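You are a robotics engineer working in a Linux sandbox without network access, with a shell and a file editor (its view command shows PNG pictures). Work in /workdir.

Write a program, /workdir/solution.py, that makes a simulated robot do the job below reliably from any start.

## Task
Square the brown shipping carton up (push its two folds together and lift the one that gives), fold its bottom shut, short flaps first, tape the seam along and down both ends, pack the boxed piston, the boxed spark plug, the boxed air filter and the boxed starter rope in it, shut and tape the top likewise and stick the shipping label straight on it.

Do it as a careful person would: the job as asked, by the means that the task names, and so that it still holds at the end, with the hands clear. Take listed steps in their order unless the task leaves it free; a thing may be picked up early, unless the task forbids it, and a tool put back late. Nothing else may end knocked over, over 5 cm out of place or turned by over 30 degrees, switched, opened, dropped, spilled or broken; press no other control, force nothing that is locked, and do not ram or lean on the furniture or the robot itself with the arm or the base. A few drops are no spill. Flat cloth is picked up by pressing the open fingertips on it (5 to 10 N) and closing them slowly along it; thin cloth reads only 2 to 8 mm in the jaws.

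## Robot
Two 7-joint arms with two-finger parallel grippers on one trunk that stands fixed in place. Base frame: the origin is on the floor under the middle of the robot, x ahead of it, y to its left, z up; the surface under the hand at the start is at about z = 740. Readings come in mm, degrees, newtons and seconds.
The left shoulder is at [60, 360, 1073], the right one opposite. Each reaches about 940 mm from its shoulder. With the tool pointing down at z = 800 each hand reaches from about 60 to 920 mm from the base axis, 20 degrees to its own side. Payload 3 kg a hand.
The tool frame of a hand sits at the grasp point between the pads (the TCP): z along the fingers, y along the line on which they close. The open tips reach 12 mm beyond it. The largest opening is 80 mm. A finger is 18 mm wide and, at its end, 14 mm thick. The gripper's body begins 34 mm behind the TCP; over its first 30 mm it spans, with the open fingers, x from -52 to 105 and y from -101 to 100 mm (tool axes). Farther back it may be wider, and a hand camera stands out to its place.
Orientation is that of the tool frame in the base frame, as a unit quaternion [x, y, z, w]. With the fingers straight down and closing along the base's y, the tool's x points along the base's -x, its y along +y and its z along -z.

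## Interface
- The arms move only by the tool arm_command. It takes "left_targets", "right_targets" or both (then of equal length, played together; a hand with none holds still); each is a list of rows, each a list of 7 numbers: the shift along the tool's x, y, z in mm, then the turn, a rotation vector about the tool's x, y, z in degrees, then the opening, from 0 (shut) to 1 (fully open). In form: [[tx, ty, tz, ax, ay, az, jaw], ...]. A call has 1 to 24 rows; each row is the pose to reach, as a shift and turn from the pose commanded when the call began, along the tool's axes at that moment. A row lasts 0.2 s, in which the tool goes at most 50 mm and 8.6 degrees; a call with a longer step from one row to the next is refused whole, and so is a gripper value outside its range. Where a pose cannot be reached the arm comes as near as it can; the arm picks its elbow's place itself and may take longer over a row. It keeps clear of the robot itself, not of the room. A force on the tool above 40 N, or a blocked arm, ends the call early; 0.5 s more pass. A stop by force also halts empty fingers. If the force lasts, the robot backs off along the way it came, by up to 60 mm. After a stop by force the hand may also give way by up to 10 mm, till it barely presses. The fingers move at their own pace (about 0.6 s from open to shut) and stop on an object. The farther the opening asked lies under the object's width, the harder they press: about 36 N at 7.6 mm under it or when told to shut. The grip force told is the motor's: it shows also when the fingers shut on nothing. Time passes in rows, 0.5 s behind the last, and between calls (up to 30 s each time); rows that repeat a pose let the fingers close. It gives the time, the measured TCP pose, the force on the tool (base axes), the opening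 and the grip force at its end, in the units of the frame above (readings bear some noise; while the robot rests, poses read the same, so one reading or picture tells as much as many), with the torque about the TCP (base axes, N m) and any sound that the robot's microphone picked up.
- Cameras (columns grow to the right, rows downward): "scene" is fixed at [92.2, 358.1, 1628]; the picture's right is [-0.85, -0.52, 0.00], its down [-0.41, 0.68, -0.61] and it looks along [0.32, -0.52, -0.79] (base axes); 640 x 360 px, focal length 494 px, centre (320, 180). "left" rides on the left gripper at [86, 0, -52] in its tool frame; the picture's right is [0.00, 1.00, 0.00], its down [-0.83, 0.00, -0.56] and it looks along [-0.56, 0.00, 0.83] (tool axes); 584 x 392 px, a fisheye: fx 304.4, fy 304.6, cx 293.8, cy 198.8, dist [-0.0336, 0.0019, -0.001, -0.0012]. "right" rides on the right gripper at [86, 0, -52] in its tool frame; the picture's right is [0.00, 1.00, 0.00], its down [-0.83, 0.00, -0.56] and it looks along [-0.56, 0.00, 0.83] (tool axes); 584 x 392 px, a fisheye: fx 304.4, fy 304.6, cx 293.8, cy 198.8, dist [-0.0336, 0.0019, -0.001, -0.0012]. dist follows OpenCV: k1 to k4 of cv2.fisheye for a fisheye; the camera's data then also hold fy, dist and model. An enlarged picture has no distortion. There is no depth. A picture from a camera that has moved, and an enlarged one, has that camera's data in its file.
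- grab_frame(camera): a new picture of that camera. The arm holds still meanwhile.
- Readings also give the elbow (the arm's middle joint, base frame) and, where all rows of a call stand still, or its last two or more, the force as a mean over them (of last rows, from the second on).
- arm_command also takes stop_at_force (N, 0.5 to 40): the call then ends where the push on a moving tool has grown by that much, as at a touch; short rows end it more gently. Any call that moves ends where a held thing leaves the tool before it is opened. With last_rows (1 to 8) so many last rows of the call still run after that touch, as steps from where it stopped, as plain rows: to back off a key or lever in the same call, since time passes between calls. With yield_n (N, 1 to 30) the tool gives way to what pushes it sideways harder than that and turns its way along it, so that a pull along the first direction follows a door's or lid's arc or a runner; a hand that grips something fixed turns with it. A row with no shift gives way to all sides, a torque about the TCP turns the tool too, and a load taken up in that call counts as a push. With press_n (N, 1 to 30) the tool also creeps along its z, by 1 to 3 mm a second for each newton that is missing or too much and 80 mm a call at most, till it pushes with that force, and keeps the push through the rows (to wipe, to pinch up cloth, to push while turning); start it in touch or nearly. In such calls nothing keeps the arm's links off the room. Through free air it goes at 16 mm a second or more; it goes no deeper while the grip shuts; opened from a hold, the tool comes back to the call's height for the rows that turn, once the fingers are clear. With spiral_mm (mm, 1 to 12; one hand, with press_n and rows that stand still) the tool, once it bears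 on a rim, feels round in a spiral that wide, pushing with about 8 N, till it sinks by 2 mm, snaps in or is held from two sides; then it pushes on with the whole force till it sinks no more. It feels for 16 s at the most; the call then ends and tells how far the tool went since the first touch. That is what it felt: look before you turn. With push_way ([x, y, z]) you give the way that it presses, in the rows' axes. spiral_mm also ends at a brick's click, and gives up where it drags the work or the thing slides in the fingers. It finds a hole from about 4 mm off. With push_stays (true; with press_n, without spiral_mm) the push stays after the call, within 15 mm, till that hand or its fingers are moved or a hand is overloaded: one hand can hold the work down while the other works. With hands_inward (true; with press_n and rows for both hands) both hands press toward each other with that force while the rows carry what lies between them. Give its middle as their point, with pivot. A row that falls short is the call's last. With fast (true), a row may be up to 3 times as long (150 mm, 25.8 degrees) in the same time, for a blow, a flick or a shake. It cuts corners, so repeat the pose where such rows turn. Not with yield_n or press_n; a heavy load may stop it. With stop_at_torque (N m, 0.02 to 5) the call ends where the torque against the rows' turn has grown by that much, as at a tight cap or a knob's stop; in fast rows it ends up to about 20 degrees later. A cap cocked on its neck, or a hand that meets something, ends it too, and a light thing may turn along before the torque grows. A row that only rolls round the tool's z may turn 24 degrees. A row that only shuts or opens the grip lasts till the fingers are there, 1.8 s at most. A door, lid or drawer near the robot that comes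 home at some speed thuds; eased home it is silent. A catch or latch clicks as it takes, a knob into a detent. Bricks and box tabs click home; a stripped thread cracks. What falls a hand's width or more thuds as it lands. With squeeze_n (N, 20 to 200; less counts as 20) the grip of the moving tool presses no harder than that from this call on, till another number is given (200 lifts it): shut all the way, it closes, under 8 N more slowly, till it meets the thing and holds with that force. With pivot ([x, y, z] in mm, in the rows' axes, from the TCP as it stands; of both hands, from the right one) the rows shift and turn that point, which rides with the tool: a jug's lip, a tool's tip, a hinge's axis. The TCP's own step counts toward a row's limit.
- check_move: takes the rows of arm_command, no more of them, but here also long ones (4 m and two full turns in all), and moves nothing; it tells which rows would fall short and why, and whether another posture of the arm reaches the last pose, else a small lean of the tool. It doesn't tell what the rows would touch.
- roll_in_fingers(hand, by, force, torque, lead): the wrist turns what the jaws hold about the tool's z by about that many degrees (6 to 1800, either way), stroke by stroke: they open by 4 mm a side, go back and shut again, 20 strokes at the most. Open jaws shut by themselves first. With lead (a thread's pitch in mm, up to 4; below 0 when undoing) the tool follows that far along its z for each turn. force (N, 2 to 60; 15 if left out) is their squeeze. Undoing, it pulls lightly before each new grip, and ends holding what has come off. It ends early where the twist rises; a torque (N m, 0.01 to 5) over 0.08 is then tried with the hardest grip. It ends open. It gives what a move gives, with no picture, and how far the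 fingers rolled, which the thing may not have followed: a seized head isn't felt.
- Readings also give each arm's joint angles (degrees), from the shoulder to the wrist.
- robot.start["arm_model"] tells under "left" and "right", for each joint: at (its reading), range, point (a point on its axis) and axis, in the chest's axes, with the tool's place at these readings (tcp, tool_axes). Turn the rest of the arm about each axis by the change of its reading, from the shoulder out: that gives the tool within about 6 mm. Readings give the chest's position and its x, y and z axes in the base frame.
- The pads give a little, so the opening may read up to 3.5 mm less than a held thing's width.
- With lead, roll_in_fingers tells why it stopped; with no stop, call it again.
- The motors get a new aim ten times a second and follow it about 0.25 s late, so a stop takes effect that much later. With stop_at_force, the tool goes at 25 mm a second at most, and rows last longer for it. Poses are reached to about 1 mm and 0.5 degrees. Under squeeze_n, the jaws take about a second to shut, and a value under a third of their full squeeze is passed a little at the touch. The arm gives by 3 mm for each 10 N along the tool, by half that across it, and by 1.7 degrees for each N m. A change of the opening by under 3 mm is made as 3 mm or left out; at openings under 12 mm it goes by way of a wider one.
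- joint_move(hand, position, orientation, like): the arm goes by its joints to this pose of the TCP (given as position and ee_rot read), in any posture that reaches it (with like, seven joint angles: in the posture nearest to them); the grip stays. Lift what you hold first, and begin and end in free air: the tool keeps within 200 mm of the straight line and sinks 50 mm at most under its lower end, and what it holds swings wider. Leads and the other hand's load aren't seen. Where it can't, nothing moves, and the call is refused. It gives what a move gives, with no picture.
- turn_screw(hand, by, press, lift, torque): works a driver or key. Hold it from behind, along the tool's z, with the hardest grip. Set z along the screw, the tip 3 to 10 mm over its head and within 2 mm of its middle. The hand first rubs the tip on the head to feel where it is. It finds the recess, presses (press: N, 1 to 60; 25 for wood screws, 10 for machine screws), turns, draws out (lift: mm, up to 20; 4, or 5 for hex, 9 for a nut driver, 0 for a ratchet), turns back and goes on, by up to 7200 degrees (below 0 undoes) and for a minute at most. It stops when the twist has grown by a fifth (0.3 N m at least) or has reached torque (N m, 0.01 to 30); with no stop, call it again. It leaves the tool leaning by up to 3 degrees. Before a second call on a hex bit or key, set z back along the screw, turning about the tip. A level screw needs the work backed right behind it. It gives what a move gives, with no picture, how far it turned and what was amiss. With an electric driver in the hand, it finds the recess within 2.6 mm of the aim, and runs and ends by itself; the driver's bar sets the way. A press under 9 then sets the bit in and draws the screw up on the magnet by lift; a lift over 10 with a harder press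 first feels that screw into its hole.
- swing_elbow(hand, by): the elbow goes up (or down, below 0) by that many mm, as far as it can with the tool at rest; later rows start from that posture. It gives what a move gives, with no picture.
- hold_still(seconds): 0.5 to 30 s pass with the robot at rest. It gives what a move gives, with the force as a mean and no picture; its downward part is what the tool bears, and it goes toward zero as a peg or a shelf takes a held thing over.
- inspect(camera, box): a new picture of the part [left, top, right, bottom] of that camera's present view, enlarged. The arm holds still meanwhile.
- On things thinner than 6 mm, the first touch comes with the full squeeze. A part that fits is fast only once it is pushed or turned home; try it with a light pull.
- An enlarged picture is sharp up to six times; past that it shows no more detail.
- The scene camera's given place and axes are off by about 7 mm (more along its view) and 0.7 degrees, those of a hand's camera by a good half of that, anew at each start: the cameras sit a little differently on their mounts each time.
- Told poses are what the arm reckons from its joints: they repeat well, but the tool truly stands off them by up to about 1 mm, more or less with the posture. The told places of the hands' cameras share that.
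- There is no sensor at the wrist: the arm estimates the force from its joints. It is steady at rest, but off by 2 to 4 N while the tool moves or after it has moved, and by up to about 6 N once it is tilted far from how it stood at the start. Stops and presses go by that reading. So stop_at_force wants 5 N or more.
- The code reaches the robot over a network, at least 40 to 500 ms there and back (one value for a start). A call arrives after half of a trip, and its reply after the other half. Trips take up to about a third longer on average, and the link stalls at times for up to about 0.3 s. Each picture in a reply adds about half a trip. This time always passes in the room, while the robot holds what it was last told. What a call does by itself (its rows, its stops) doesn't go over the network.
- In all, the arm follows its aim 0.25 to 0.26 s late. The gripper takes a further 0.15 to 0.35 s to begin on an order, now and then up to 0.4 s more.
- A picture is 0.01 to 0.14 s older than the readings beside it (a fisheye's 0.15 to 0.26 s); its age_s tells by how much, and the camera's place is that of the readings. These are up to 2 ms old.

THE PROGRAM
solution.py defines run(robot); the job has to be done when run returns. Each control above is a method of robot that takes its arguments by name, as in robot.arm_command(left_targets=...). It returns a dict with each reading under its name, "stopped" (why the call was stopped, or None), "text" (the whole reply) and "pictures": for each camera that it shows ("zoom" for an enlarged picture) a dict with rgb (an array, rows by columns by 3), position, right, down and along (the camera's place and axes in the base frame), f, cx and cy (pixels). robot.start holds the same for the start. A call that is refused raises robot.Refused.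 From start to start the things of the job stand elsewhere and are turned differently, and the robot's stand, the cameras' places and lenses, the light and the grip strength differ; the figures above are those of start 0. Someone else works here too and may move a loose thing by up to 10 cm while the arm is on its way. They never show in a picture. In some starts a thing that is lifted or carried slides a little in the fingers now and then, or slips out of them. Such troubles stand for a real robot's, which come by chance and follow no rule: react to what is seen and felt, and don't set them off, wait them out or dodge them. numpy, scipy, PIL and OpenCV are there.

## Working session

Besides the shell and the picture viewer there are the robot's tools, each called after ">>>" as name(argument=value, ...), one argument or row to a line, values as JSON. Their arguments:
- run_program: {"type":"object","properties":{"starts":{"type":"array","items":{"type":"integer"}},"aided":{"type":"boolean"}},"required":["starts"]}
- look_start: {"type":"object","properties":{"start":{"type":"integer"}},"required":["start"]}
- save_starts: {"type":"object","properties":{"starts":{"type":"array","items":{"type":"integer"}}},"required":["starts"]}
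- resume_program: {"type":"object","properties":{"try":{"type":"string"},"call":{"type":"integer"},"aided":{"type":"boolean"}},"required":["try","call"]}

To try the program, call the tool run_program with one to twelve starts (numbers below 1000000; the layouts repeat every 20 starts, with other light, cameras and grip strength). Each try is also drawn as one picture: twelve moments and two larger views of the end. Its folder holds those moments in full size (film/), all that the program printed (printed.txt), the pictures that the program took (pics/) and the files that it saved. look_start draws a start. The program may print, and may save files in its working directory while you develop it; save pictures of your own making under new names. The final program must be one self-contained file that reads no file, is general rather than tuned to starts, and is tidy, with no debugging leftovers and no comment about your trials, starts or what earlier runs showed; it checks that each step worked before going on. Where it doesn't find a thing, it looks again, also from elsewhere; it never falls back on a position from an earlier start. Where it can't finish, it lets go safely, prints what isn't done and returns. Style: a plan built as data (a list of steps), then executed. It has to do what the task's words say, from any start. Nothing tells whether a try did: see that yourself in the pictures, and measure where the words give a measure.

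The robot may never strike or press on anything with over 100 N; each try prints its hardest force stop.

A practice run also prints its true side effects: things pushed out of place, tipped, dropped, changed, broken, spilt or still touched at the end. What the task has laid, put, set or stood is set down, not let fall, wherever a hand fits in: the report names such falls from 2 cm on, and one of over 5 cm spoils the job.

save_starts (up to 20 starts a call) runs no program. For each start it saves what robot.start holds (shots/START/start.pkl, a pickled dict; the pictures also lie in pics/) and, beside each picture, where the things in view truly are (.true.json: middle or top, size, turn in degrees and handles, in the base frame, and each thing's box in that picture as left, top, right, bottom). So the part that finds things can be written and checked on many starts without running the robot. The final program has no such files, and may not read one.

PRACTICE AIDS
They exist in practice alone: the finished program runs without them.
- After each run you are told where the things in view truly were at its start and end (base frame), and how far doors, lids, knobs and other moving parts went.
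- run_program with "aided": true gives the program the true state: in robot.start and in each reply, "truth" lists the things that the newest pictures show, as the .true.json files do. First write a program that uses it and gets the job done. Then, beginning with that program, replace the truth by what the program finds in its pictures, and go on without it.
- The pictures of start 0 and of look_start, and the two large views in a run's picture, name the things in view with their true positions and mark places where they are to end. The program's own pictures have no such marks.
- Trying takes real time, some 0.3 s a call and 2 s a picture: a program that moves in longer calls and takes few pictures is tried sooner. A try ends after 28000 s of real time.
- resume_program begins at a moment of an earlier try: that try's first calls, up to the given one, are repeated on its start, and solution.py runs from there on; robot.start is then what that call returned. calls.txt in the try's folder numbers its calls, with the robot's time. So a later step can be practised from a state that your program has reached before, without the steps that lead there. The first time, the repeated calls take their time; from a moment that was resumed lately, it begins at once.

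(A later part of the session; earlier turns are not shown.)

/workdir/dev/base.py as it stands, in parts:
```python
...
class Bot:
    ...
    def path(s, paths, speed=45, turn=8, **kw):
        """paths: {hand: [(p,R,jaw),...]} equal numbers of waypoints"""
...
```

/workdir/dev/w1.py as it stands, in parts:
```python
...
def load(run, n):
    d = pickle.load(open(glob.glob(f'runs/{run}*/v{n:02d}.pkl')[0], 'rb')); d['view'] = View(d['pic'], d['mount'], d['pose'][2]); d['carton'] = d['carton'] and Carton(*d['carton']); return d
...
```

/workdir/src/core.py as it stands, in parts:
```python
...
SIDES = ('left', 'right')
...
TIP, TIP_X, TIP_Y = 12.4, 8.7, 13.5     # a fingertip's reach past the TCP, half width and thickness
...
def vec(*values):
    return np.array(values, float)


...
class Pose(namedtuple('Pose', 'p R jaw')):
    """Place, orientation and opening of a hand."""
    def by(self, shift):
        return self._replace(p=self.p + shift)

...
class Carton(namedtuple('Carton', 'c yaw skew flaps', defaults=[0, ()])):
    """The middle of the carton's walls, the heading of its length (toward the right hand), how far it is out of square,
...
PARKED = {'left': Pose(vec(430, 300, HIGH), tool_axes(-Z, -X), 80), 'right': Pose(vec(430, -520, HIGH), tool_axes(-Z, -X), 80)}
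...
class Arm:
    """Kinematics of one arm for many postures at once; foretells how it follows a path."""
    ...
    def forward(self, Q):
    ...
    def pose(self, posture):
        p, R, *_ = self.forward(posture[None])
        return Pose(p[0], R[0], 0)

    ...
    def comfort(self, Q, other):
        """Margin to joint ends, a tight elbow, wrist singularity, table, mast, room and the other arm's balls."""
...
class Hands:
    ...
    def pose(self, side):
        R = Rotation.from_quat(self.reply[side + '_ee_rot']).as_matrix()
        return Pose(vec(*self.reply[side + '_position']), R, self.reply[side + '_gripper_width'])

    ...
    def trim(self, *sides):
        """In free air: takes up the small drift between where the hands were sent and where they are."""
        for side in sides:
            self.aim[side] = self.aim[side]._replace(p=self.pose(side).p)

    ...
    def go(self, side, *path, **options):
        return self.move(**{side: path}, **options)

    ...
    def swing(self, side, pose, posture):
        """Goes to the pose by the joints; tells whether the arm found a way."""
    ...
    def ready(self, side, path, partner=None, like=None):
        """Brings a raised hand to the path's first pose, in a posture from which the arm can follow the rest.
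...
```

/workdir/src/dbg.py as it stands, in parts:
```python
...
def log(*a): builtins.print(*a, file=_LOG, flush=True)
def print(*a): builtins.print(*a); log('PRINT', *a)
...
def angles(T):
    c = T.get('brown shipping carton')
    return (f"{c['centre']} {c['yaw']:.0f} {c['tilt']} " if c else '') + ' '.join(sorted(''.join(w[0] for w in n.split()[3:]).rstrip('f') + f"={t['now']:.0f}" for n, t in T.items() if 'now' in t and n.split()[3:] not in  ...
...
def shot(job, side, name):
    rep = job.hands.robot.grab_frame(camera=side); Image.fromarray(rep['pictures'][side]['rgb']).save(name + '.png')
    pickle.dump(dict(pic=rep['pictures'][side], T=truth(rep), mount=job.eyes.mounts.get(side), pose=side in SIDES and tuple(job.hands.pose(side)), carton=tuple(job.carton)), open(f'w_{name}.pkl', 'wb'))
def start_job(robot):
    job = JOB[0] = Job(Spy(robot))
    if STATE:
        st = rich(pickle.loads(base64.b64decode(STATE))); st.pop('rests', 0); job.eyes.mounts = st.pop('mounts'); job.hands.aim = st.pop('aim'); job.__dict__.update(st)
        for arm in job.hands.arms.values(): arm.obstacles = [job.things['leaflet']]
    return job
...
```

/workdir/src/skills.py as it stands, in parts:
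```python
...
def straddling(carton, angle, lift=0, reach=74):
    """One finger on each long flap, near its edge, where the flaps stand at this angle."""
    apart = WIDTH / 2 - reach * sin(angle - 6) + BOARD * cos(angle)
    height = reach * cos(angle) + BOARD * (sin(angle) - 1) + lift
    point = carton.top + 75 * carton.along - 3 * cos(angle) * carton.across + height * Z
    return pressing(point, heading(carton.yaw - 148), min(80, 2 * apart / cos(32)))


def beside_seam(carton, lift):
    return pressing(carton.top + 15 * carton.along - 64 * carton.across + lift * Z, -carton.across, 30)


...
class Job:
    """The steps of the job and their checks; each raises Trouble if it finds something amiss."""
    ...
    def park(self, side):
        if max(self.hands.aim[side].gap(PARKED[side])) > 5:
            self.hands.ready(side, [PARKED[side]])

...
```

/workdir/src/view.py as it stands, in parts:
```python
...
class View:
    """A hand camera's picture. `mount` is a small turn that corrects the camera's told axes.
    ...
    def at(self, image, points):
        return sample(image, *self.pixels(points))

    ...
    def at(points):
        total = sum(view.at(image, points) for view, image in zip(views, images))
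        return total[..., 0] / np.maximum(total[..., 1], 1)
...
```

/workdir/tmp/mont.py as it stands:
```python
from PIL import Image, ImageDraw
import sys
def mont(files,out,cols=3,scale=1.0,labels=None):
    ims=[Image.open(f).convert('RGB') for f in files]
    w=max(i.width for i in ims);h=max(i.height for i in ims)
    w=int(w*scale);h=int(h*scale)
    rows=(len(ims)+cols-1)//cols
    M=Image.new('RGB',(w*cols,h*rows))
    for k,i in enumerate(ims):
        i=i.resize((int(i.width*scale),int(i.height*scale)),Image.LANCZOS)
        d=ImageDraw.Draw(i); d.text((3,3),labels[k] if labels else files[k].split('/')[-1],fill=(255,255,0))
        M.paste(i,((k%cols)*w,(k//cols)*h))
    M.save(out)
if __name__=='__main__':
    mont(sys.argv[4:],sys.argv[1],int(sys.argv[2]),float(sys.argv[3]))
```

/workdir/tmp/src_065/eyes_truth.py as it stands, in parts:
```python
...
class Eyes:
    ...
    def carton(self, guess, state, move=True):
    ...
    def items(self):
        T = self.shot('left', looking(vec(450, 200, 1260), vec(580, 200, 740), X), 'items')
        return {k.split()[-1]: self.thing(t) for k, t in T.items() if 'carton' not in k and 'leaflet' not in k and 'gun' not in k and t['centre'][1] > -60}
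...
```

```bash
cd /workdir; for d in runs/07[56]_*; do echo $d $(grep -E 'hold_shut\+(9|10) ' $d/log.txt | sed 's/ | r .*//; s/.*hold_shut//' | tr '\n' ' ') ; done | cut -c1-330; for d in runs/076_*; do echo $d $(awk '/^== (7|18) /{p=1} p&&/ carton /{print; p=0}' $d/log.txt | sed 's/.*skew//' | tr '\n' ' '); done | cut -c1-300
```

```text
runs/075_start403 +9 | l z950 d[ 0.2 -0.2 5. ] F[-0.1 0. 7.8] w26.0 +10 | l z943 d[ 1.4 -0.5 11.8] F[-0.9 1.9 18.5] w26.0
runs/076_start500 +9 | l z963 d[ 2.1 0.9 17.8] F[-0.3 2.7 30.2] w37.8 +10 | l z965 d[0. 0. 0.] F[0.5 1.1 6.1] w47.9 +9 | l z966 d[ 2.1 0.4 20.4] F[-0.4 3.7 33.1] w35.0 +10 | l z970 d[0. 0. 0.] F[-2.8 -1.3 12.1] w44.5
runs/076_start501 +9 | l z949 d[ 0.3 -0.1 3.7] F[ 1.5 -0.8 5.2] w25.8 +10 | l z943 d[ 0.9 -0.2 11.6] F[ 0.7 -1. 17.9] w25.8 +9 | l z866 d[ 0.2 -0.8 4.4] F[ 0.4 -2.4 6. ] w26.0 +10 | l z859 d[ 0.6 -0.9 11.6] F[-1.5 0.6 18.2] w26.0
runs/076_start504 +9 | l z949 d[1.1 0.1 3.8] F[-0.8 1.3 9.3] w26.1 +10 | l z943 d[ 2.4 -0.4 12. ] F[-1.5 2.9 20.6] w25.8 +9 | l z865 d[ 0.7 -0.9 3.5] F[-4.6 2. 7.4] w26.7 +10 | l z859 d[ 0.8 -0.9 11.7] F[-6.7 5.2 22. ] w26.4
runs/076_start507 +9 | l z949 d[ 0.1 -0.7 3.2] F[-1.6 1.7 8.5] w26.6 +10 | l z943 d[ 0.5 -0.8 11.8] F[-2.8 0.6 21.3] w26.3 +9 | l z865 d[ 0.5 -0.5 3.3] F[-2.1 1.3 7.4] w27.0 +10 | l z859 d[ 0.7 -0.4 11.5] F[-3.5 4.9 18.1] w26.6
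runs/076_start508 +9 | l z949 d[0.9 0. 4. ] F[-0.6 1.5 8.1] w26.3 +10 | l z943 d[ 1.3 -0.1 11.6] F[-0.6 2.2 19.6] w26.0 +9 | l z866 d[ 0.7 -1.1 4.4] F[-0.6 1.3 8.4] w26.5 +10 | l z859 d[ 0.9 -1.2 11.6] F[-2.4 4.5 19.9] w26.3
runs/076_start509 +9 | l z950 d[-0.7 -1.3 4.6] F[-0.3 -0.2 7.3] w26.2 +10 | l z943 d[ 0.4 -1.9 11.9] F[-0.6 1.8 18.9] w25.9 +9 | l z865 d[ 0.6 -0.6 3.7] F[-0.2 -3.1 6.9] w26.6 +10 | l z859 d[ 0.7 -0.5 11.5] F[-2.6 4.1 21. ] w26.4
runs/076_start510 +9 | l z950 d[-0. 0.2 4.1] F[-1. -1.5 9.2] w26.2 +10 | l z943 d[ 0.8 -0.1 11.9] F[-0.5 0.9 17.8] w25.9 +9 | l z864 d[-0.1 -0.4 3.1] F[-3.2 -0.2 8.7] w26.8 +10 | l z859 d[ 0. -0.6 11.9] F[-4.3 4.1 21.7] w26.7
runs/076_start511 +9 | l z950 d[ 1.4 -0.6 4.1] F[0. 1.4 7.3] w26.1 +10 | l z943 d[ 1.7 -0.6 12. ] F[-0.6 2.6 19.2] w26.1 +9 | l z865 d[ 0. -0.8 3.2] F[-0.2 -1.4 6.7] w26.7 +10 | l z859 d[ 0.4 -1. 11.8] F[-3.3 2.5 21.5] w26.7
runs/076_start514 +9 | l z949 d[-0.2 0.1 3.5] F[-0.7 -0.4 7.1] w26.6 +10 | l z943 d[-0.1 -0. 11.6] F[-1.5 0.7 19.7] w26.2 +9 | l z865 d[ 0.5 -0.6 3.6] F[1.3 1.5 7.4] w26.6 +10 | l z859 d[ 0.7 -0.7 11.4] F[-3.7 6.2 17.8] w26.2
runs/076_start515 +9 | l z949 d[ 1.1 -0.1 4. ] F[-2.2 -1.9 8.7] w25.8 +10 | l z943 d[ 2.2 -0.5 11.9] F[-3. 0.9 21. ] w25.5 +9 | l z945 d[-0. 0.3 -0.6] F[ 0. -1.2 0.7] w26.9 +10 | l z943 d[ 1.1 -0.1 12. ] F[-1. 0.2 18.8] w26.9 +9 | l z945 d[ 0.9 0.3 -0.5] F[-3.4 -2.4 1.8] w26.9 +10 | l z943 d[ 2. -0.4 12. ] F[-4. -1.3 22.1] w26.9
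runs/076_start500 -1 [ 80. 111. 39. 44.] | -109 90 bb=44 fb=39 lb=87 lw=89 rb=88 rw=89 1s
runs/076_start501 -2 [ 81. 113. 43. 44.] | -111 90 bb=44 fb=42 lb=88 lw=89 rb=88 1s 0 [97. 79. 46. 43.] | -119 90 bt=44 ft=44 lt=88 lw=89 rt=88 1s
runs/076_start504 -1 [80. 90. 44. 43.] | -116 90 bb=44 fb=43 lb=88 lw=89 rb=88 1s -1 [78. 79. 45. 42.] | -126 90 bt=43 ft=44 lt=87 lw=90 rt=87 rw=90 1s
runs/076_start507 -2 [ 80. 108. 47. 43.] | -121 90 bb=44 fb=44 lb=88 lw=88 rb=88 rw=88 2s 1 [ 80. 110. 64. 48.] | -126 90 bt=44 ft=44 lt=88 lw=89 rt=88 rw=89 2s
runs/076_start508 -2 [88. 81. 43. 42.] | -110 90 bb=44 fb=44 lb=88 lw=89 rb=88 rw=89 2s 0 [80. 84. 45. 40.] | bt=44 ft=44 lt=87 lw=90 rt=87 rw=90 2s
runs/076_start509 -1 [75. 88. 44. 42.] | -119 90 bb=44 fb=44 lb=88 lw=89 rb=88 1s 1 [ 99. 105. 39. 41.] | bt=44 ft=44 lt=88 lw=89 rt=88 2s
runs/076_start510 -3 [ 80. 108. 47. 44.] | -114 90 bb=44 fb=44 lb=88 lw=88 rb=88 rw=88 2s 1 [79. 80. 44. 49.] | bt=43 ft=44 lt=88 lw=89 rt=88 rw=89 1s
runs/076_start511 -1 [ 80. 112. 44. 43.] | bb=44 fb=43 lb=88 lw=89 rb=88 1s 1 [80. 82. 44. 42.] | bt=43 ft=44 lt=88 lw=89 rt=88 1s
runs/076_start514 -2 [ 80. 108. 47. 44.] | -117 90 bb=44 fb=44 lb=88 lw=88 rb=88 1s 0 [ 98. 109. 47. 44.] | bt=44 ft=44 lt=88 lw=89 rt=88 1s
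runs/076_start515 -1 [74. 88. 39. 41.] | -119 90 bb=44 fb=41 lb=87 lw=89 rb=88 rw=89 2s
```

```bash
cd /workdir; cat > tmp/x1.py <<'EOF'
def hold_shut(self, carton, route):
    hands, near = self.hands, -carton.across
    postures = hands.ready('right', route)
    hands.go('right', *route[1:3], speed=20)
    above, flat, aside = straddling(carton, 35, 25), straddling(carton, 90), beside_seam(carton, 0)
    hands.ready('left', [above.by(200 * near + 60 * Z), above, flat, flat, aside, aside], postures[[2, 2, 2, 4, 4, 5]])
    hands.go('left', above, speed=30)
    hands.trim('left')
    for angle in (35, *range(42, 91, 6)):
        hands.go('left', straddling(carton, angle), speed=4)
        shot(self, 'left', f'a{angle}'); log(angle, angles(self.hands.robot.T))
        if angle in (42, 66, 84): shot(self, 'right', f'r{angle}')
    raise SystemExit
Job.hold_shut = hold_shut
EOF
src/mk 076_start500 7 -l 7 -x tmp/x1.py
```

```text
resume 076_start500 138
ok 1787 lines
```

```bash
cd /workdir; awk '/^== 7/{p=1} p' runs/076_start515/log.txt | grep -v '^  \. ' | cut -c1-200 | head -30; awk '/^== 20/{p=1} p' runs/076_start509/log.txt | cut -c1-230 | head -30
```

```text
== 7 tape the bottom [281s] #135 real 347
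   v17 carton .23,.97/.29,1.00 [ 511.5 -186.5] 240.9 err [1.3 1. ] -0.1 skew -1 [74. 88. 39. 41.] |  -119 90 bb=44 fb=41 lb=87 lw=89 rb=88 rw=89 2s
   v18 gun .74,1.00/.74,1.00/.39,1.00 [ 559.6 -474.5] 1.8 err [ 2.1 -0.4] -0.2 1s
   jm right [-110.   57.  127.  118.  -53.   77. -158.]
   v19 gun .48,1.00/.48,1.00/.41,1.00 [ 557.1 -472.7] 2.1 err [-0.4  1.5] 0.1 1s
   MOVED red tape gun [ 594. -456.  769.] [593.0, -457.0, 1270.0] 2.0 1
   gun in hand (array([34.4, 16.2,  0.2]), 2.0, 1)
   MOVED red tape gun [ 593. -457. 1270.] [613.0, -3.0, 1013.0] 142.0 91
   gun in hand (array([34.4, 17.9, -0.2]), 142.0, 91)
   > #168 heard: rip, rip, rip
   > #173 heard: rip
   > #174 heard: rip
   > #177 heard: rip, rip, rip
   > #178 heard: rip, rip
   > #183 heard: rip
   > #187 heard: rip
   > #190 heard: snap
   MOVED red tape gun [ 613.   -3. 1013.] [408.0, -375.0, 1137.0] 60.0 90
   gun in hand (array([38.3, 17.2,  1.2]), 60.0, 90)
   jm left [  2. -33.   6. 142.   4.  71.   6.]
   jm right [-110.   57.  127.  117.  -53.   78. -158.]
   jm right [ 11.   5.   6.  89.   8. 112.  19.]
   v20 shut_carton .20,.90 [ 515.3 -184.6] 240.9 err [3.3 0.9] -1.1 skew -1 [74. 88. 39. 41.] |  -118 90 bb=90 fb=90 lb=90 lw=88 rb=90 rw=88 0s
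   v20 taped 0.67
   @ ['check_taped', 'require']
PRINT Trying to tape the bottom: the seam is not taped.
   v21 carton .20,.88/.24,.92 [ 512.9 -185. ] 241.5 err [0.9 0.5] -0.5 skew -1 [80. 80. 46. 56.] |  -118 90 bb=90 fb=90 lb=90 lw=88 rb=90 rw=88 2s
   MOVED red tape gun [ 408. -375. 1137.] [598.0, -457.0, 769.0] 2.0 0
   v22 gun .74,1.00/.74,1.00/.39,1.00 [ 563.7 -475.8] 1.4 err [ 2.2 -0.6] -0.6 1s
   jm right [-110.   56.  126.  117.  -53.   77. -158.]
== 20 lay the label on [1185s] #505 real 1338
  . #506 ready+27 | ql [-12,-35,17,142,11,72,0]
  . #507 ready+27 | qr [8,7,10,87,8,114,20]
   v49 shut_carton .19,.99 [ 518.5 -180.9] 236.1  skew -0 [ 99. 105.  39.  41.] | bt=90 ft=90 lt=90 lw=89 rt=90 rw=89 0s
  . #510 ready+27 | qr [-8,-28,-13,138,-7,70,-18]
  . #511 ready+27 | ql [-7,9,26,95,9,76,17]
   v50 label .72,.91 [795.1  68.5] 307.7 err [-0.9 -0.5] -0.3 0s
   jm left [  41.   50.    1.   58.  -56.   91. -171.]
  . #515 ready+27 | l z1034 d[ 0.   0.2 -0. ] F[ 1.6 -1.7  1.1] w55.7 | ql [41,50,1,58,-56,91,-171]
  . #516 lay_label+8 | l z840 d[3.7 0.6 5.6] F[ 3.   2.3 13.4] w55.7 | ql [39,65,2,56,-56,81,-160]
  . #517 lay_label+10 | l z829 d[-4.2 -0.5 -5.4] F[ 0.7 -1.8  0.8] w55.7 | ql [37,71,-1,50,-57,80,-164]
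  . #518 lay_label+11 | l z834 d[-2.3  0.8  0.1] F[-0.2  2.4 10.8] w0.3 g31 T[ -6. -32. -26.] | ql [37,70,-1,50,-57,80,-163]
  . #519 lay_label+12 | l z864 d[-3.5 -0.3 -5.7] F[ 0.5 -1.3  0.8] w0.3 g30 T[-6. 13.  0.] | ql [38,65,0,55,-57,82,-163]
  . #520 lay_label+13 | l z1028 d[-3.8 -1.  -6. ] F[ 0.7 -1.8  1.7] w0.3 g30 T[-7. 15. -3.] | ql [40,51,0,58,-56,90,-172]
   REFUSED joint_move it found no way there; nothing moved
   REFUSED joint_move it found no way there; nothing moved
   REFUSED joint_move it found no way there; nothing moved
   @ ['lay_label', 'ready', 'require']
PRINT Trying to lay the label on: the left arm finds no way there.
  . #524 back_off+4 | l z1038 d[-3.6 -0.9 -5.8] F[ 0.2 -1.9  0.9] w20.3 | ql [38,50,0,58,-56,89,-173]
  . #525 back_off+5 | l z1058 d[-3.3 -0.6 -6. ] F[ 1.3 -1.6  0.2] w20.3 | ql [39,49,0,57,-56,90,-175]
  . #526 withdraw+1 | ql [19,1,12,109,0,70,-190]
   jm left [  1. -33.   7. 142.   4.  71.   5.]
  . #528 ready+27 | ql [1,-33,7,142,4,71,5]
  . #529 ready+27 | qr [8,7,10,87,8,113,20]
   MOVED shipping label [796.  69. 815.] [743.0, 18.0, 780.0] -49.0 137
   v51 shut_carton .18,.99 [ 518.3 -181.5] 235.5 err [1.8 2.5] 0.5 skew 0 [ 99. 105.  39.  41.] |  -125 90 bt=90 ft=90 lt=90 lw=89 rt=90 rw=89 0s
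   v51 label .18,.00 NONE  0s
   @ ['label_on_carton', 'require']
PRINT Trying to lay the label on: the label is not on the carton.
```

>>> resume_program(
  try="076_start500",
  call=138,
  aided=true,
)

```text
start 500: the program ran to its end; ended at 365 s after 44 calls; force stops 0; side effects: parcel back bottom is still touched; parcel front bottom is still touched; parcel gun is still touched; picture: runs/077_start500/film.png
truly, at the start (base frame, mm): brown shipping carton middle [420.0, -133.0, 742.0], turned -89.0 degrees; boxed piston middle [419.0, 200.0, 768.0], turned -29.0 degrees; brown shipping carton inside top [375.0, -134.0, 828.0], turned -89.0 degrees; boxed spark plug middle [393.0, 297.0, 753.0], turned 90.0 degrees; boxed air filter middle [530.0, 92.0, 757.0], turned 147.0 degrees; boxed starter rope middle [361.0, 101.0, 755.0], turned -157.0 degrees; shipping label middle [646.0, 185.0, 815.0], turned -99.0 degrees; brown shipping carton left top flap middle [509.0, -95.0, 749.0], turned to 0.0 degrees (shut 90.0, open 0.0); brown shipping carton front top flap middle [514.0, -130.0, 742.0], turned to 0.0 degrees (shut 90.0, open 0.0); label feeder middle [672.0, 180.0, 777.0], turned -99.0 degrees; brown shipping carton left wall middle [419.0, -98.0, 749.0], turned to 2.0 degrees (shut 90.0, open 0.0); brown shipping carton back top flap middle [518.0, -300.0, 752.0], turned to 0.0 degrees (shut 90.0, open 0.0); brown shipping carton back wall middle [424.0, -302.0, 752.0], turned to 178.0 degrees (shut 90.0, open 0.0); brown shipping carton right top flap middle [515.0, -336.0, 745.0], turned to -0.0 degrees (shut 90.0, open 0.0); brown shipping carton left bottom flap middle [329.0, -100.0, 749.0], turned to 0.0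 degrees (shut 90.0, open 0.0); brown shipping carton front bottom flap middle [326.0, -135.0, 742.0], turned to 0.0 degrees (shut 90.0, open 0.0)
truly, at the end (base frame, mm): brown shipping carton middle [397.0, -175.0, 876.0], turned -107.0 degrees; boxed piston middle [419.0, 200.0, 768.0], turned -29.0 degrees; brown shipping carton inside top [480.0, -200.0, 921.0], turned -107.0 degrees; boxed air filter middle [530.0, 92.0, 757.0], turned 147.0 degrees; brown shipping carton right bottom flap middle [457.0, -279.0, 924.0], turned to 89.3 degrees (shut 90.0, open 0.0); red tape gun middle [523.0, 4.0, 1009.0], turned 168.0 degrees; brown shipping carton front bottom flap middle [433.0, -186.0, 948.0], turned to 61.6 degrees (shut 90.0, open 0.0); brown shipping carton right wall middle [443.0, -320.0, 876.0], turned to 87.7 degrees (shut 90.0, open 0.0); brown shipping carton back bottom flap middle [522.0, -220.0, 942.0], turned to 70.3 degrees (shut 90.0, open 0.0); brown shipping carton back wall middle [561.0, -232.0, 876.0], turned to 92.3 degrees (shut 90.0, open 0.0); brown shipping carton left bottom flap middle [501.0, -128.0, 924.0], turned to 89.1 degrees (shut 90.0, open 0.0); brown shipping carton right top flap middle [443.0, -320.0, 786.0], turned to -0.0 degrees (shut 90.0, open 0.0); brown shipping carton left wall middle [515.0, -87.0, 876.0], turned to 87.7 degrees (shut 90.0, open 0.0); brown shipping carton left top flap middle [515.0, -87.0, 787.0], turned to 0.0 degrees (shut 90.0, open 0.0); carton leaflet middle [779.0, -185.0, 873.0], turned -82.0 degrees
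truly, parts that move: brown shipping carton left top flap turns from 90 (shut) to 0 (open) degrees: 0 at the start, 0 to 0 on the way, 0 at the end; brown shipping carton front top flap turns from 90 (shut) to 0 (open) degrees: 0 at the start, -2.1 to 7.1 on the way, -1.6 at the end; brown shipping carton left wall turns from 90 (shut) to 0 (open) degrees: 2 at the start, 2 to 135 on the way, 87.7 at the end; brown shipping carton back top flap turns from 90 (shut) to 0 (open) degrees: 0 at the start, -3.2 to 4.8 on the way, 1 at the end; brown shipping carton back wall turns from 90 (shut) to 0 (open) degrees: 178 at the start, 45 to 178 on the way, 92.3 at the end; brown shipping carton right top flap turns from 90 (shut) to 0 (open) degrees: -0 at the start, -0 to -0 on the way, -0 at the end; brown shipping carton left bottom flap turns from 90 (shut) to 0 (open) degrees: 0 at the start, -0.1 to 154.5 on the way, 89.1 at the end; brown shipping carton front bottom flap turns from 90 (shut) to 0 (open) degrees: 0 at the start, -1.5 to 88.3 on the way, 61.6 at the end
```

```bash
cd /workdir; cat tmp/legs.py | head -40; sed -n 521,524p runs/076_start509/calls.txt | cut -c1-400; grep -n "def taped_share" -A 32 src/find.py
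```

```text
"""usage: tmp/legs.py RUN: rectified tape views"""
exec(open('/workdir/dev/vlib.py').read())
import re
ims=[]
for d in sorted(glob.glob(f'runs/{sys.argv[1]}*')):
    for l in open(d+'/log.txt'):
        m=re.match(r'\s+(v\d+) taped (\S+)',l)
        if not m: continue
        D=pickle.load(open(f'{d}/{m[1]}.pkl','rb')); v=View(D['pic'],D['mount']); c=Carton(*D['carton'])
        k=1 if (v.p-c.c)@c.along>0 else -1; end=c.top+k*123.5*c.along
        P=end+np.arange(-90,90.)[None,:,None]*c.across*k-np.arange(-10,90.)[:,None,None]*Z
        if v.p[2]>1250: P=c.top+np.arange(-135,135,1.5)[None,:,None]*c.along-np.arange(-75,75,1.5)[:,None,None]*c.across
        im=np.clip(v.at(v.picture['rgb'],P)*(1 if v.p[2]>1250 else 1.5),0,255).astype(np.uint8); cv2.putText(im,f'{d[-3:]} {m[1]} {m[2]}',(2,96),0,.4,(255,255,255)); ims.append(im)
sheet(ims,6,scale=float(sys.argv[2]) if sys.argv[2:] else 1)
521 1227.5 s arm_command
522 1228.8 s arm_command
523 1231.8 s arm_command
524 1237.6 s joint_move
89:def taped_share(view, start, run, across):
90-    """Along how much of a run there is a strip that is glossier or of a deeper amber than the card on both its sides."""
91-    stations = start + np.linspace(0, 1, 12)[:, None, None] * run
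92-    strip, *beside = (view.at(view.tone, stations + np.linspace(a, b, 5)[:, None] * across).mean(1) for a, b in ((-12, 12), (-56, -40), (40, 56)))
93-    contrast = np.min([np.maximum((strip - card) @ [1, 2.5, 0], (card - strip)[:, 2]) for card in beside], 0)
94-    return (contrast > .12).mean()
95-
96-
97-def gapes(view, carton):
98-    """Whether the view goes down into the shade of an open carton, rather than onto shut flaps."""
99-    spots = level(carton.c, TABLE + WALL + FLAP) + grid((-105, 105, 15), (-70, 70, 11), (0, 0, 1)) @ turn(Z, carton.yaw).T
100-    return showing([view], shaded)(spots).mean() > .5
101-
102-
103-def shows_inside(view, carton, name):
104-    """Whether the view shows this box's colour in the open carton."""
105-    spots = carton.c + grid((-105, 105, 43), (-70, 70, 29), (0, 0, 1)) @ turn(Z, carton.yaw).T
106-    return showing([view], hued(*BOXES[name][1:]))(spots).mean() > .008
107-
108-
109-def find_table_edge(views):
110-    plan = floor_plan((120, 600), (-700, 400), TABLE, 2)
111-    wood = showing(views, wooden)(plan).mean(1)
112-    return plan[np.argmax(np.convolve(wood, [1, 1, 2, 3, 0, -3, -2, -1, -1], 'valid')) + 4, 0, 0]
113-
114-
115-class Eyes:
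116-    """Takes pictures with the hands' cameras."""
117-
118-    def __init__(self, robot, hands):
119-        self.robot, self.hands = robot, hands
120-        self.mounts = {side: np.zeros(3) for side in SIDES}
121-        self.views = {}
```

```bash
cd /workdir; grep -E '^[0-9]+ |hold_shut' runs/077_start500/log.txt | sed 's/ | r .*//' | cut -c1-150; cd runs/077_start500; python3 /workdir/tmp/mont.py /workdir/tmp/a.png 3 0.8 a42.png a54.png a66.png a72.png a84.png r66.png
```

```text
  . #19 hold_shut+3
  . #21 hold_shut+6 | l z1029 d[-1.   0.1 -0.4] F[-0.3 -0.4  1.7] w80.1
  . #22 hold_shut+9 | l z1005 d[-0.1  0.6  0.9] F[-0.5 -1.   2. ] w79.8
35 bb=44 fb=39 lb=87 lw=89 rb=88 rw=89
  . #24 hold_shut+9 | l z1000 d[-0.9 -0.1  0.6] F[-0.4 -0.5  2.8] w79.8
42 [381.0, -169.0, 879.0] -109 91 bb=50 fb=39 lb=87 lw=89 rb=88 rw=89
  . #27 hold_shut+9 | l z994 d[-0.3 -0.   0.3] F[-1.4 -0.6  4. ] w79.8
48 [385.0, -171.0, 880.0] -109 91 bb=55 fb=39 lb=87 lw=89 rb=88 rw=89
  . #29 hold_shut+9 | l z990 d[-0.6  0.5  1.3] F[-1.4 -0.3  4.7] w75.6
54 [387.0, -173.0, 876.0] -108 90 bb=57 fb=40 lb=87 lw=89 rb=88 rw=89
  . #31 hold_shut+9 | l z984 d[-0.  -0.1  1.7] F[-1.7  0.2  5.4] w63.6
60 [390.0, -173.0, 876.0] -108 90 bb=62 fb=46 lb=88 lw=89 rb=89 rw=89
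  . #33 hold_shut+9 | l z977 d[0.3 0.  1.8] F[-2.1  0.   5.9] w52.4
66 [393.0, -173.0, 876.0] -108 90 bb=66 fb=52 lb=89 lw=88 rb=89 rw=88
  . #36 hold_shut+9 | l z971 d[-0.6  0.   3. ] F[-2.6  0.4  7. ] w43.1
72 [395.0, -174.0, 876.0] -107 90 bb=69 fb=57 lb=89 lw=88 rb=89 rw=88
  . #38 hold_shut+9 | l z969 d[ 0.4 -0.3  7.9] F[-1.1  0.6 15. ] w39.8
78 [396.0, -174.0, 876.0] -107 90 bb=69 fb=60 lb=89 lw=88 rb=89 rw=88
  . #40 hold_shut+9 | l z968 d[ 0.6 -0.2 14.6] F[-0.7  2.6 25.1] w39.2
84 [396.0, -174.0, 876.0] -107 90 bb=70 fb=60 lb=89 lw=88 rb=89 rw=88
  . #43 hold_shut+9 | l z966 d[ 1.9 -0.6 21. ] F[-0.1  4.4 35.9] w38.9
90 [397.0, -175.0, 876.0] -107 90 bb=70 fb=62 lb=89 lw=88 rb=89 rw=88
```

View /workdir/tmp/a.png

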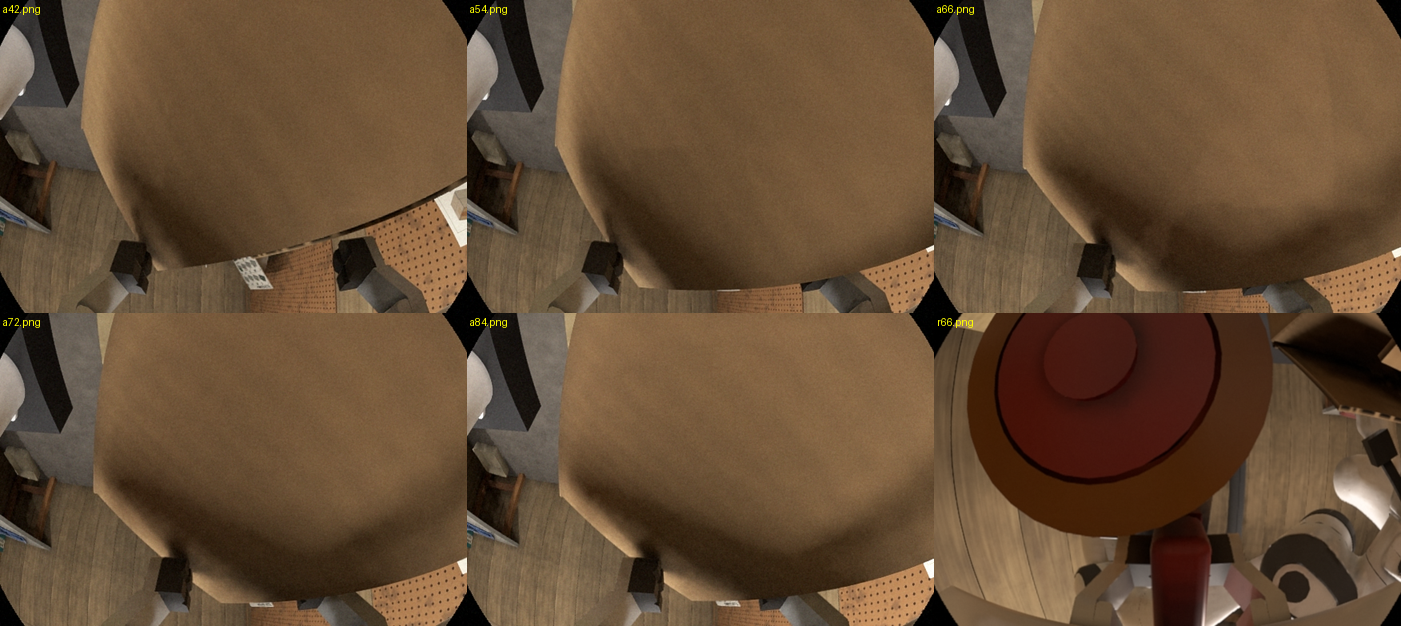

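```bash
cd /workdir; cat dev/vlib.py | head -30; cat > tmp/q.py <<'EOF'
exec(open('/workdir/dev/vlib.py').read())
for a in (35, 42, 54, 66, 84):
    D = pickle.load(open(f'runs/077_start500/w_a{a}.pkl','rb')); pose = Pose(*D['pose']); c = Carton(*D['carton']); T = D['T']
    A = np.array([c.along, c.across, Z])
    print(a, 'jaw', pose.jaw, [ (A @ (pose.p + pose.R @ vec(TIP_X, k * pose.jaw / 2, TIP) - c.top)).round() for k in (-1, 1)])
    for n, t in T.items():
        if 'bottom flap' in n and ('front' in n or 'back' in n): print('   ', n[22:], (A @ (vec(*t['centre']) - c.top)).round(), t.get('size'), t.get('now'))
EOF
python3 tmp/q.py
```

```text
"""offline vision helpers: DATA[n][view] = (pic, truth, pose)"""
import sys, os, pickle, glob, json, time
os.chdir('/workdir')
for f in ('core','view','find'): exec(open(f'src/{f}.py').read())
from PIL import Image, ImageDraw
np.set_printoptions(precision=1, suppress=True, linewidth=200)
log = print
DATA = {int(f.split('start')[1][:3]) - 100: pickle.load(open(f, 'rb')) for f in sorted(glob.glob('runs/*_start1[01][0-9]/survey.pkl'))}
TRUE = {int(k): v for k, v in json.load(open('dev/extra.json')).items()}
def sheet(ims, cols, name='tmp/a.png', scale=1):
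    ims = [np.clip(np.asarray(i), 0, 255).astype(np.uint8) for i in ims]; ims = [np.dstack([i] * 3) if i.ndim == 2 else i for i in ims]
    h = max(i.shape[0] for i in ims); w = max(i.shape[1] for i in ims); rows = -(-len(ims) // cols)
    out = np.zeros((rows * h, cols * w, 3), np.uint8)
    for k, i in enumerate(ims): out[k // cols * h:k // cols * h + i.shape[0], k % cols * w:k % cols * w + i.shape[1]] = i
    im = Image.fromarray(out); im.resize((int(im.width * scale), int(im.height * scale)), Image.LANCZOS).save(name)
def draw(view, shape, scale=2, crop=None):
    im = cv2.resize(view.picture['rgb'], None, fx=scale, fy=scale, interpolation=cv2.INTER_CUBIC)
    solid = shape.shape[2] == 3; L = (borders(shape) if solid else shape)[0]
    P = (L[:, :1] + L[:, 1:] * np.linspace(.03, .97, 14)[:, None]).reshape(1, -1, 3)
    ok = view.sees(P, shape)[0] if solid else np.ones(P.shape[1], bool); u, v = view.pixels(P[0])
    for a, b in zip(u[ok], v[ok]): cv2.circle(im, (int((a + .5) * scale), int((b + .5) * scale)), 1, (0, 255, 255), -1)
    if crop: a, b = int(np.clip(u.mean() * scale - crop, 0, im.shape[1] - 2 * crop)), int(np.clip(v.mean() * scale - crop, 0, im.shape[0] - 2 * crop)); im = im[b:b + 2 * crop, a:a + 2 * crop]
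    return im
one = lambda P: [np.array([p]) for p in P]
_fit = fit; FITS = []
def fit(views, shape, *a):
    f = _fit(views, shape, *a); FITS.append((f, shape(*f.values[:, None]))); return f
def scores():
    s = '/'.join(f'{f.edges:.2f},{f.paint:.2f}' for f, _ in FITS).replace('0.', '.'); FITS.clear(); return s
35 jaw 79.8 [array([ 96., -37.,  60.]), array([53., 31., 60.])]
    front bottom flap [ -1. -56.  30.] None 39.1
    back bottom flap [ 2. 60. 28.] None 44.1
42 jaw 79.8 [array([ 97., -37.,  55.]), array([54., 31., 54.])]
    front bottom flap [ -0. -52.  32.] None 39.1
    back bottom flap [ 1. 62. 26.] None 49.6
54 jaw 75.6 [array([ 95., -35.,  44.]), array([55., 30., 44.])]
    front bottom flap [  1. -45.  30.] None 40.5
    back bottom flap [ 2. 64. 20.] None 57.4
66 jaw 52.4 [array([ 89., -23.,  32.]), array([61., 21., 32.])]
    front bottom flap [ -0. -34.  24.] None 51.7
    back bottom flap [ 2. 67. 14.] None 66.5
84 jaw 39.2 [array([ 86., -17.,  23.]), array([65., 17., 22.])]
    front bottom flap [ -2. -27.  18.] None 60.5
    back bottom flap [ 2. 69. 12.] None 69.8
```

```bash
cd /workdir; python3 tmp/legs.py 076_start515 1.3; for d in runs/076_*; do echo $d $(awk '/^== 20/{p=1} /^== 21/{p=0} p&&/jm left/' $d/log.txt | tr -s ' ' | tr '\n' ' ') $(grep 'lay_label+8' $d/log.txt | grep -o 'F\[[^]]*\]'); done; grep -h taped runs/076_*/log.txt | grep -v PRINT | grep -v check_ | awk '{printf "%s ", $3}'
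```

```text
runs/076_start500
runs/076_start501 jm left [ 14. -9. 5. 143. -106. 25. -158.] jm left [ 59. 12. -13. 122. 92. 41. -44.] jm left [ 1. -33. 7. 142. 4. 71. 5.] F[ 0.4 -1.8 -1.8]
runs/076_start504 jm left [ 29. 6. 3. 127. -85. 43. -165.] jm left [ 40. 16. 2. 116. 80. 47. -43.] jm left [ 2. -33. 6. 142. 4. 71. 6.] F[ 0.2 -1.4 3.7]
runs/076_start507 jm left [ 17. 8. 2. 124. -92. 35. -165.] jm left [ 10. -33. -1. 142. -1. 71. 10.] jm left [ 36. 18. 4. 114. 78. 49. -42.] jm left [ 2. -33. 6. 142. 4. 71. 6.] F[2.5 0. 1.7]
runs/076_start508 jm left [ 43. 14. 0. 113. -58. 77. -157.] jm left [ 64. 12. -16. 122. 93. 40. -44.] jm left [ -3. -34. 10. 142. 6. 72. 3.] F[1.8 2.2 1.5]
runs/076_start509 jm left [ 41. 50. 1. 58. -56. 91. -171.] jm left [ 1. -33. 7. 142. 4. 71. 5.] F[ 3. 2.3 13.4]
runs/076_start510 jm left [ 29. 14. 7. 116. -80. 50. -167.] jm left [ 10. -33. -1. 142. -0. 71. 9.] jm left [ 52. 15. -7. 117. 86. 44. -42.] jm left [ 2. -33. 6. 142. 4. 71. 6.] F[-0.9 4. 2. ]
runs/076_start511 jm left [ 24. -12. -15. 145. -114. 23. -157.] jm left [ 42. 10. -2. 124. 84. 47. -46.] jm left [ 2. -33. 6. 142. 4. 71. 6.] F[-1.1 -1.2 -0.5]
runs/076_start514 jm left [ 30. 16. 3. 111. -67. 67. -162.] jm left [ 11. -33. -1. 142. -1. 71. 10.] jm left [ 40. 16. 2. 115. 80. 46. -42.] jm left [ 2. -34. 6. 142. 4. 71. 6.] F[-1.5 2.4 -0.9]
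runs/076_start515
0.0 0.0 0.0 0.0 1.0 1.0 1.0 1.0 1.0 1.0 1.0 1.0 1.0 1.0 1.0 1.0 1.0 1.0 1.0 1.0 1.0 1.0 1.0 1.0 1.0 1.0 1.0 1.0 1.0 1.0 1.0 1.0 1.0 1.0 1.0 1.0 1.0 1.0 1.0 1.0 1.0 1.0 1.0 1.0 1.0 1.0 1.0 1.0 1.0 1.0 1.0 1.0 0.67 0.67 0.67 0.67 
```

View /workdir/tmp/a.png

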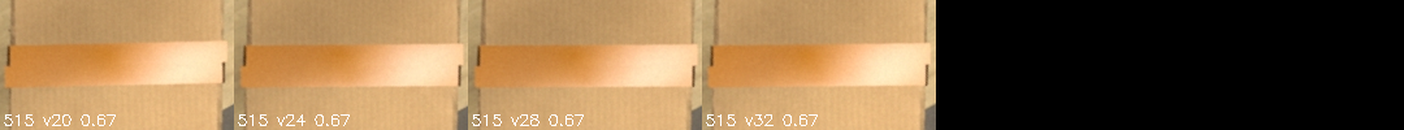

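```bash
cd /workdir; grep -n "tone" src/view.py | head; cat > tmp/q.py <<'EOF'
exec(open('/workdir/dev/vlib.py').read())
import re
rows = []
for d in sorted(glob.glob('runs/0[67]*')):
    if not os.path.exists(d + '/log.txt'): continue
    for l in open(d+'/log.txt'):
        m=re.match(r'\s+(v\d+) taped (\S+)',l)
        if not m or not os.path.exists(f'{d}/{m[1]}.pkl'): continue
        D=pickle.load(open(f'{d}/{m[1]}.pkl','rb')); v=View(D['pic'],D['mount']); c=Carton(*D['carton'])
        k=1 if (v.p-c.c)@c.along>0 else -1; end=c.top+k*123.5*c.along; seam = v.p[2] > 1250
        start, run = (c.top - 110 * c.along, 220 * c.along) if seam else (end - 10 * Z, -28 * Z)
        def prof(start, run):
            st = start + np.linspace(0, 1, 12)[:, None, None] * run
            return [v.at(v.tone, st + np.linspace(a, b, 5)[:, None] * c.across).mean(1) for a, b in ((-12, 12), (-56, -40), (40, 56))]
        rows.append((d[5:], m[1], seam, float(m[2]), np.array(prof(start, run)), None if seam else np.array(prof(end - 72 * Z, -20 * Z))))
pickle.dump(rows, open('tmp/taperows.pkl', 'wb')); print(len(rows))
np.set_printoptions(precision=2)
r = [r for r in rows if '515' in r[0]][0]; print((r[4][0] - r[4][1]).T); print((r[4][0] - r[4][2]).T)
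r = [r for r in rows if '076_start500' in r[0]][0]; print((r[4][0] - r[4][1]).T); print((r[4][0] - r[4][2]).T)
EOF
python3 tmp/q.py
```

```text
33:    `tone` holds brightness, redness and blueness against the table's wood; `edges` the edges' strength and direction.
45:        tone = blurred(self.colour, 1)
46:        wood = tone[(self.usable > 0) & (tone[..., 0] > 4.4) & (abs(tone[..., 2] + .35) < .25)]
49:        self.tone = tone - np.median(wood[wood[:, 1] <= np.percentile(wood[:, 1], 40)], 0)
137:    return view.tone[..., 1] + .11 + 1j * (view.tone[..., 2] - .255)
148:    return ramp(view.tone[..., 0], -.5, -.3) * ramp(view.tone[..., 2], .16, .1)
152:    return ramp(np.hypot(view.tone[..., 1], view.tone[..., 2]), .1, .2)
156:    return ramp(view.tone[..., 1], .025, .055) * ramp(view.tone[..., 2], .12, .06)
160:    return ramp(view.tone[..., 0], .15, .35) * ramp(abs(tint(view)), .16, .1)
164:    return ramp(view.tone[..., 0], -.28, -.38)
142
[[-0.19 -0.22 -0.22 -0.21 -0.24 -0.23 -0.1   0.05  0.15  0.22  0.23  0.16]
 [ 0.18  0.17  0.16  0.16  0.17  0.17  0.12  0.06 -0.03 -0.11 -0.12 -0.08]
 [-0.32 -0.28 -0.25 -0.27 -0.31 -0.34 -0.14  0.01  0.11  0.15  0.15  0.11]]
[[-0.16 -0.11 -0.08 -0.08 -0.08 -0.08  0.08  0.21  0.3   0.33  0.32  0.25]
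 [ 0.17  0.16  0.16  0.16  0.16  0.16  0.12  0.05 -0.04 -0.12 -0.13 -0.09]
 [-0.32 -0.27 -0.23 -0.26 -0.28 -0.32 -0.11  0.04  0.13  0.16  0.16  0.12]]
[[-0.25 -0.28 -0.29 -0.21 -0.46 -0.44 -0.42 -0.33 -0.05 -0.01  0.02  0.02]
 [ 0.01  0.01  0.01  0.   -0.05 -0.04 -0.04 -0.02 -0.   -0.   -0.    0.01]
 [ 0.01  0.01  0.01  0.02  0.05  0.04  0.03  0.02  0.01  0.01  0.   -0.01]]
[[ 0.07  0.13  0.13  0.16  1.73  1.83  1.61  0.44  0.13  0.14  0.05 -0.01]
 [ 0.    0.    0.   -0.    0.01  0.06  0.07 -0.01 -0.01 -0.01 -0.01  0.  ]
 [-0.01 -0.01 -0.01 -0.01 -0.13 -0.19 -0.11 -0.   -0.    0.    0.   -0.01]]
```

```bash
cd /workdir; cat > tmp/q.py <<'EOF'
import pickle, numpy as np
rows = pickle.load(open('tmp/taperows.pkl', 'rb'))
def con(P):
    d = P[0] - P[1:]; return np.linalg.norm(np.maximum(d, [0, -9, -9]) * [1, 2, 1], axis=-1).min(0)
def old(P):
    d = P[0] - P[1:]; return np.maximum(d @ [1, 2.5, 0], -d[..., 2]).min(0)
for seam in (True, False):
    R = [r for r in rows if r[2] == seam]
    for f in (old, con):
        q = np.array([np.sort(f(r[4]))[2 if seam else 4] for r in R]); print(seam, f.__name__, np.sort(q).round(2)[:24], np.median(q).round(2))
    print([(R[i][0], R[i][1], R[i][3]) for i in np.argsort(q)[:14]])
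R = [r for r in rows if not r[2]]
for f in (old, con): q = np.array([np.sort(f(r[5]))[4] for r in R]); print('neg', np.sort(q).round(2)[::-1][:14])
EOF
python3 tmp/q.py
```

```text
True old [-0.18 -0.15 -0.15 -0.09 -0.09 -0.08 -0.08 -0.08 -0.08 -0.07 -0.04 -0.04
 -0.03 -0.02 -0.02 -0.01 -0.   -0.    0.    0.    0.02  0.02  0.16  0.18] 0.22
True con [0.01 0.01 0.01 0.01 0.02 0.02 0.02 0.02 0.02 0.02 0.02 0.02 0.02 0.02
 0.02 0.03 0.03 0.03 0.18 0.18 0.19 0.19 0.19 0.19] 0.21
[('076_start500', 'v24', 0.0), ('061_start312', 'v28', 0.75), ('076_start500', 'v20', 0.0), ('068_start402', 'v28', 0.0), ('061_start218', 'v50', 0.0), ('061_start312', 'v24', 0.75), ('068_start402', 'v20', 0.0), ('068_start402', 'v24', 0.0), ('061_start218', 'v55', 0.0), ('076_start500', 'v32', 0.0), ('068_start412', 'v20', 0.08), ('061_start302', 'v19', 0.0), ('076_start500', 'v28', 0.0), ('068_start412', 'v28', 0.08)]
False old [0.   0.   0.   0.01 0.01 0.01 0.25 0.25 0.25 0.26 0.26 0.26 0.26 0.26
 0.26 0.26 0.27 0.27 0.27 0.27 0.27 0.27 0.27 0.27] 0.42
False con [0.01 0.01 0.01 0.02 0.02 0.02 0.33 0.34 0.34 0.34 0.35 0.35 0.36 0.36
 0.36 0.36 0.36 0.36 0.36 0.37 0.38 0.38 0.38 0.38] 0.55
[('068_start419', 'v28', 0.0), ('068_start403', 'v22', 0.0), ('068_start403', 'v65', 0.0), ('068_start403', 'v59', 0.0), ('068_start419', 'v22', 0.0), ('068_start403', 'v53', 0.0), ('061_start218', 'v22', 1.0), ('076_start509', 'v48', 1.0), ('076_start504', 'v50', 1.0), ('076_start509', 'v22', 1.0), ('076_start507', 'v50', 1.0), ('068_start418', 'v22', 1.0), ('068_start413', 'v58', 1.0), ('076_start504', 'v22', 1.0)]
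neg [0.45 0.45 0.44 0.44 0.43 0.43 0.42 0.42 0.42 0.42 0.41 0.41 0.41 0.4 ]
neg [0.59 0.58 0.58 0.58 0.57 0.56 0.56 0.56 0.55 0.55 0.55 0.55 0.54 0.54]
```

```bash
cd /workdir; cat > tmp/q.py <<'EOF'
exec(open('/workdir/dev/vlib.py').read())
import re
start = pickle.load(open('shots/0/start.pkl', 'rb')); arms = {s: Arm(start, s) for s in SIDES}
def stats(side, a, b):
    Q = a + np.linspace(0, 1, 21)[:, None] * (b - a); p, R, *_ = arms[side].forward(Q); d = p[-1] - p[0]
    k = np.clip((p - p[0]) @ d / (d @ d + 1e-9), 0, 1); dev = np.linalg.norm(p - p[0] - k[:, None] * d, axis=1).max()
    return int(dev), int(min(p[0, 2], p[-1, 2]) - p[:, 2].min()), int(arms[side].comfort(Q, None).min())
ok, no = [], []
for d in sorted(glob.glob('runs/0[67][568]*')):
    if not os.path.exists(d + '/log.txt'): continue
    q = {}; refused = 0
    for l in open(d + '/log.txt'):
        for s, v in re.findall(r'q([lr]) \[([^]]*)\]', l): q['left' if s == 'l' else 'right'] = vec(*v.split(','))
        if 'REFUSED joint' in l: refused += 1; print(d[5:], l.strip()[:90], q['left'])
        m = re.match(r'\s+jm (\w+) \[(.*)\]', l)
        if m:
            b = vec(*m[2].split())
            if m[1] in q: ok.append(stats(m[1], q[m[1]], b))
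            q[m[1]] = b
ok = np.array(ok); print(len(ok), np.sort(ok[:, 0])[::-1][:30], np.sort(ok[:, 1])[::-1][:30])
a = vec(40,51,0,58,-56,90,-172); b = vec(40,16,2,115,80,46,-42)
print(stats('left', a, b), stats('left', a, vec(10,-33,-1,142,-1,71,10)), stats('left', a, (a+b)/2), arms['left'].pose((a+b)/2).p)
for a, b in (((17,-5,2,124,-92,35,-165), (36,18,4,114,78,49,-42)), ((29,14,7,116,-80,50,-167), (52,15,-7,117,86,44,-42)), ((29,6,3,127,-85,43,-165), (40,16,2,116,80,47,-43)), ((14,-9,5,143,-106,25,-158), (59,12,-13,122,92,41,-44))): print(stats('left', vec(*a), vec(*b)))
EOF
python3 tmp/q.py
```

```text
068_start419 REFUSED joint_move it found no way there; nothing moved [ 112.   32. -118.  122.   28.   76.  -89.]
068_start419 REFUSED joint_move it found no way there; nothing moved [ 112.   32. -118.  122.   28.   76.  -89.]
068_start419 REFUSED joint_move it found no way there; nothing moved [  20.   -2.    1.  135. -106.   25. -160.]
076_start500 REFUSED joint_move it found no way there; nothing moved [  2. -33.   6. 142.   4.  72.   6.]
076_start507 REFUSED joint_move it found no way there; nothing moved [  17.   11.    2.  120.  -90.   34. -167.]
076_start509 REFUSED joint_move it found no way there; nothing moved [  40.   51.    0.   58.  -56.   90. -172.]
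076_start509 REFUSED joint_move it found no way there; nothing moved [  40.   51.    0.   58.  -56.   90. -172.]
076_start509 REFUSED joint_move it found no way there; nothing moved [  40.   51.    0.   58.  -56.   90. -172.]
076_start510 REFUSED joint_move it found no way there; nothing moved [  31.   16.    4.  113.  -79.   48. -168.]
076_start514 REFUSED joint_move it found no way there; nothing moved [-68. -32.  82. 109.  32.  78. 107.]
076_start514 REFUSED joint_move it found no way there; nothing moved [  30.   18.    1.  109.  -67.   66. -164.]
481 [276 265 254 252 244 243 243 241 241 241 241 238 237 236 236 236 236 236 235 234 233 233 233 230 229 229 226 224 220 219] [243 235 228 228 228 227 222 217 216 215 214 214 213 212 210 210 209 208 208 208 207 207 205 205 204 201 200 200 200 199]
(69, 67, 37) (79, 0, 20) (31, 6, 37) [ 549.9 -108.7  956.4]
(61, 3, 32)
(72, 50, 41)
(65, 44, 40)
(33, 21, 22)
```

```bash
cd /workdir; cat > tmp/x2.py <<'EOF'
def run(robot):
    job = start_job(robot); hands = job.hands; arm = hands.arms['left']; job.park('right')
    def to(q, z=None):
        q = vec(*q); p = arm.pose(q); return hands.swing('left', p.at(z) if z else p, q)
    def force(q):
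        if not to(q):
            hands.swing('left', PARKED['left'], arm.at) or log('park refused')
            if not to(q): log('cannot get to', q); return False
        return True
    lay = (40, 16, 2, 115, 80, 46, -42)
    for a in ((40,51,0,58,-56,90,-172), (17,11,2,120,-90,34,-167), (31,16,4,113,-79,48,-168)):
        for name, b, z in (('lay', lay, None), ('lay high', lay, 1130), ('park', (10,-33,-1,142,-1,71,10), None), ('half', (vec(*a) + lay) / 2, None), ('half high', (vec(*a) + lay) / 2, 1130),
                           ('third', (2 * vec(*a) + lay) / 3, None), ('up', a, 1130)):
            if not force(a): continue
            t0 = hands.robot.t; r = to(b, z); log('RES', a, name, arm.pose(vec(*b)).p.round(), r, round(hands.robot.t - t0, 1))
EOF
src/mk -x tmp/x2.py
```

```text
ok 1788 lines
```

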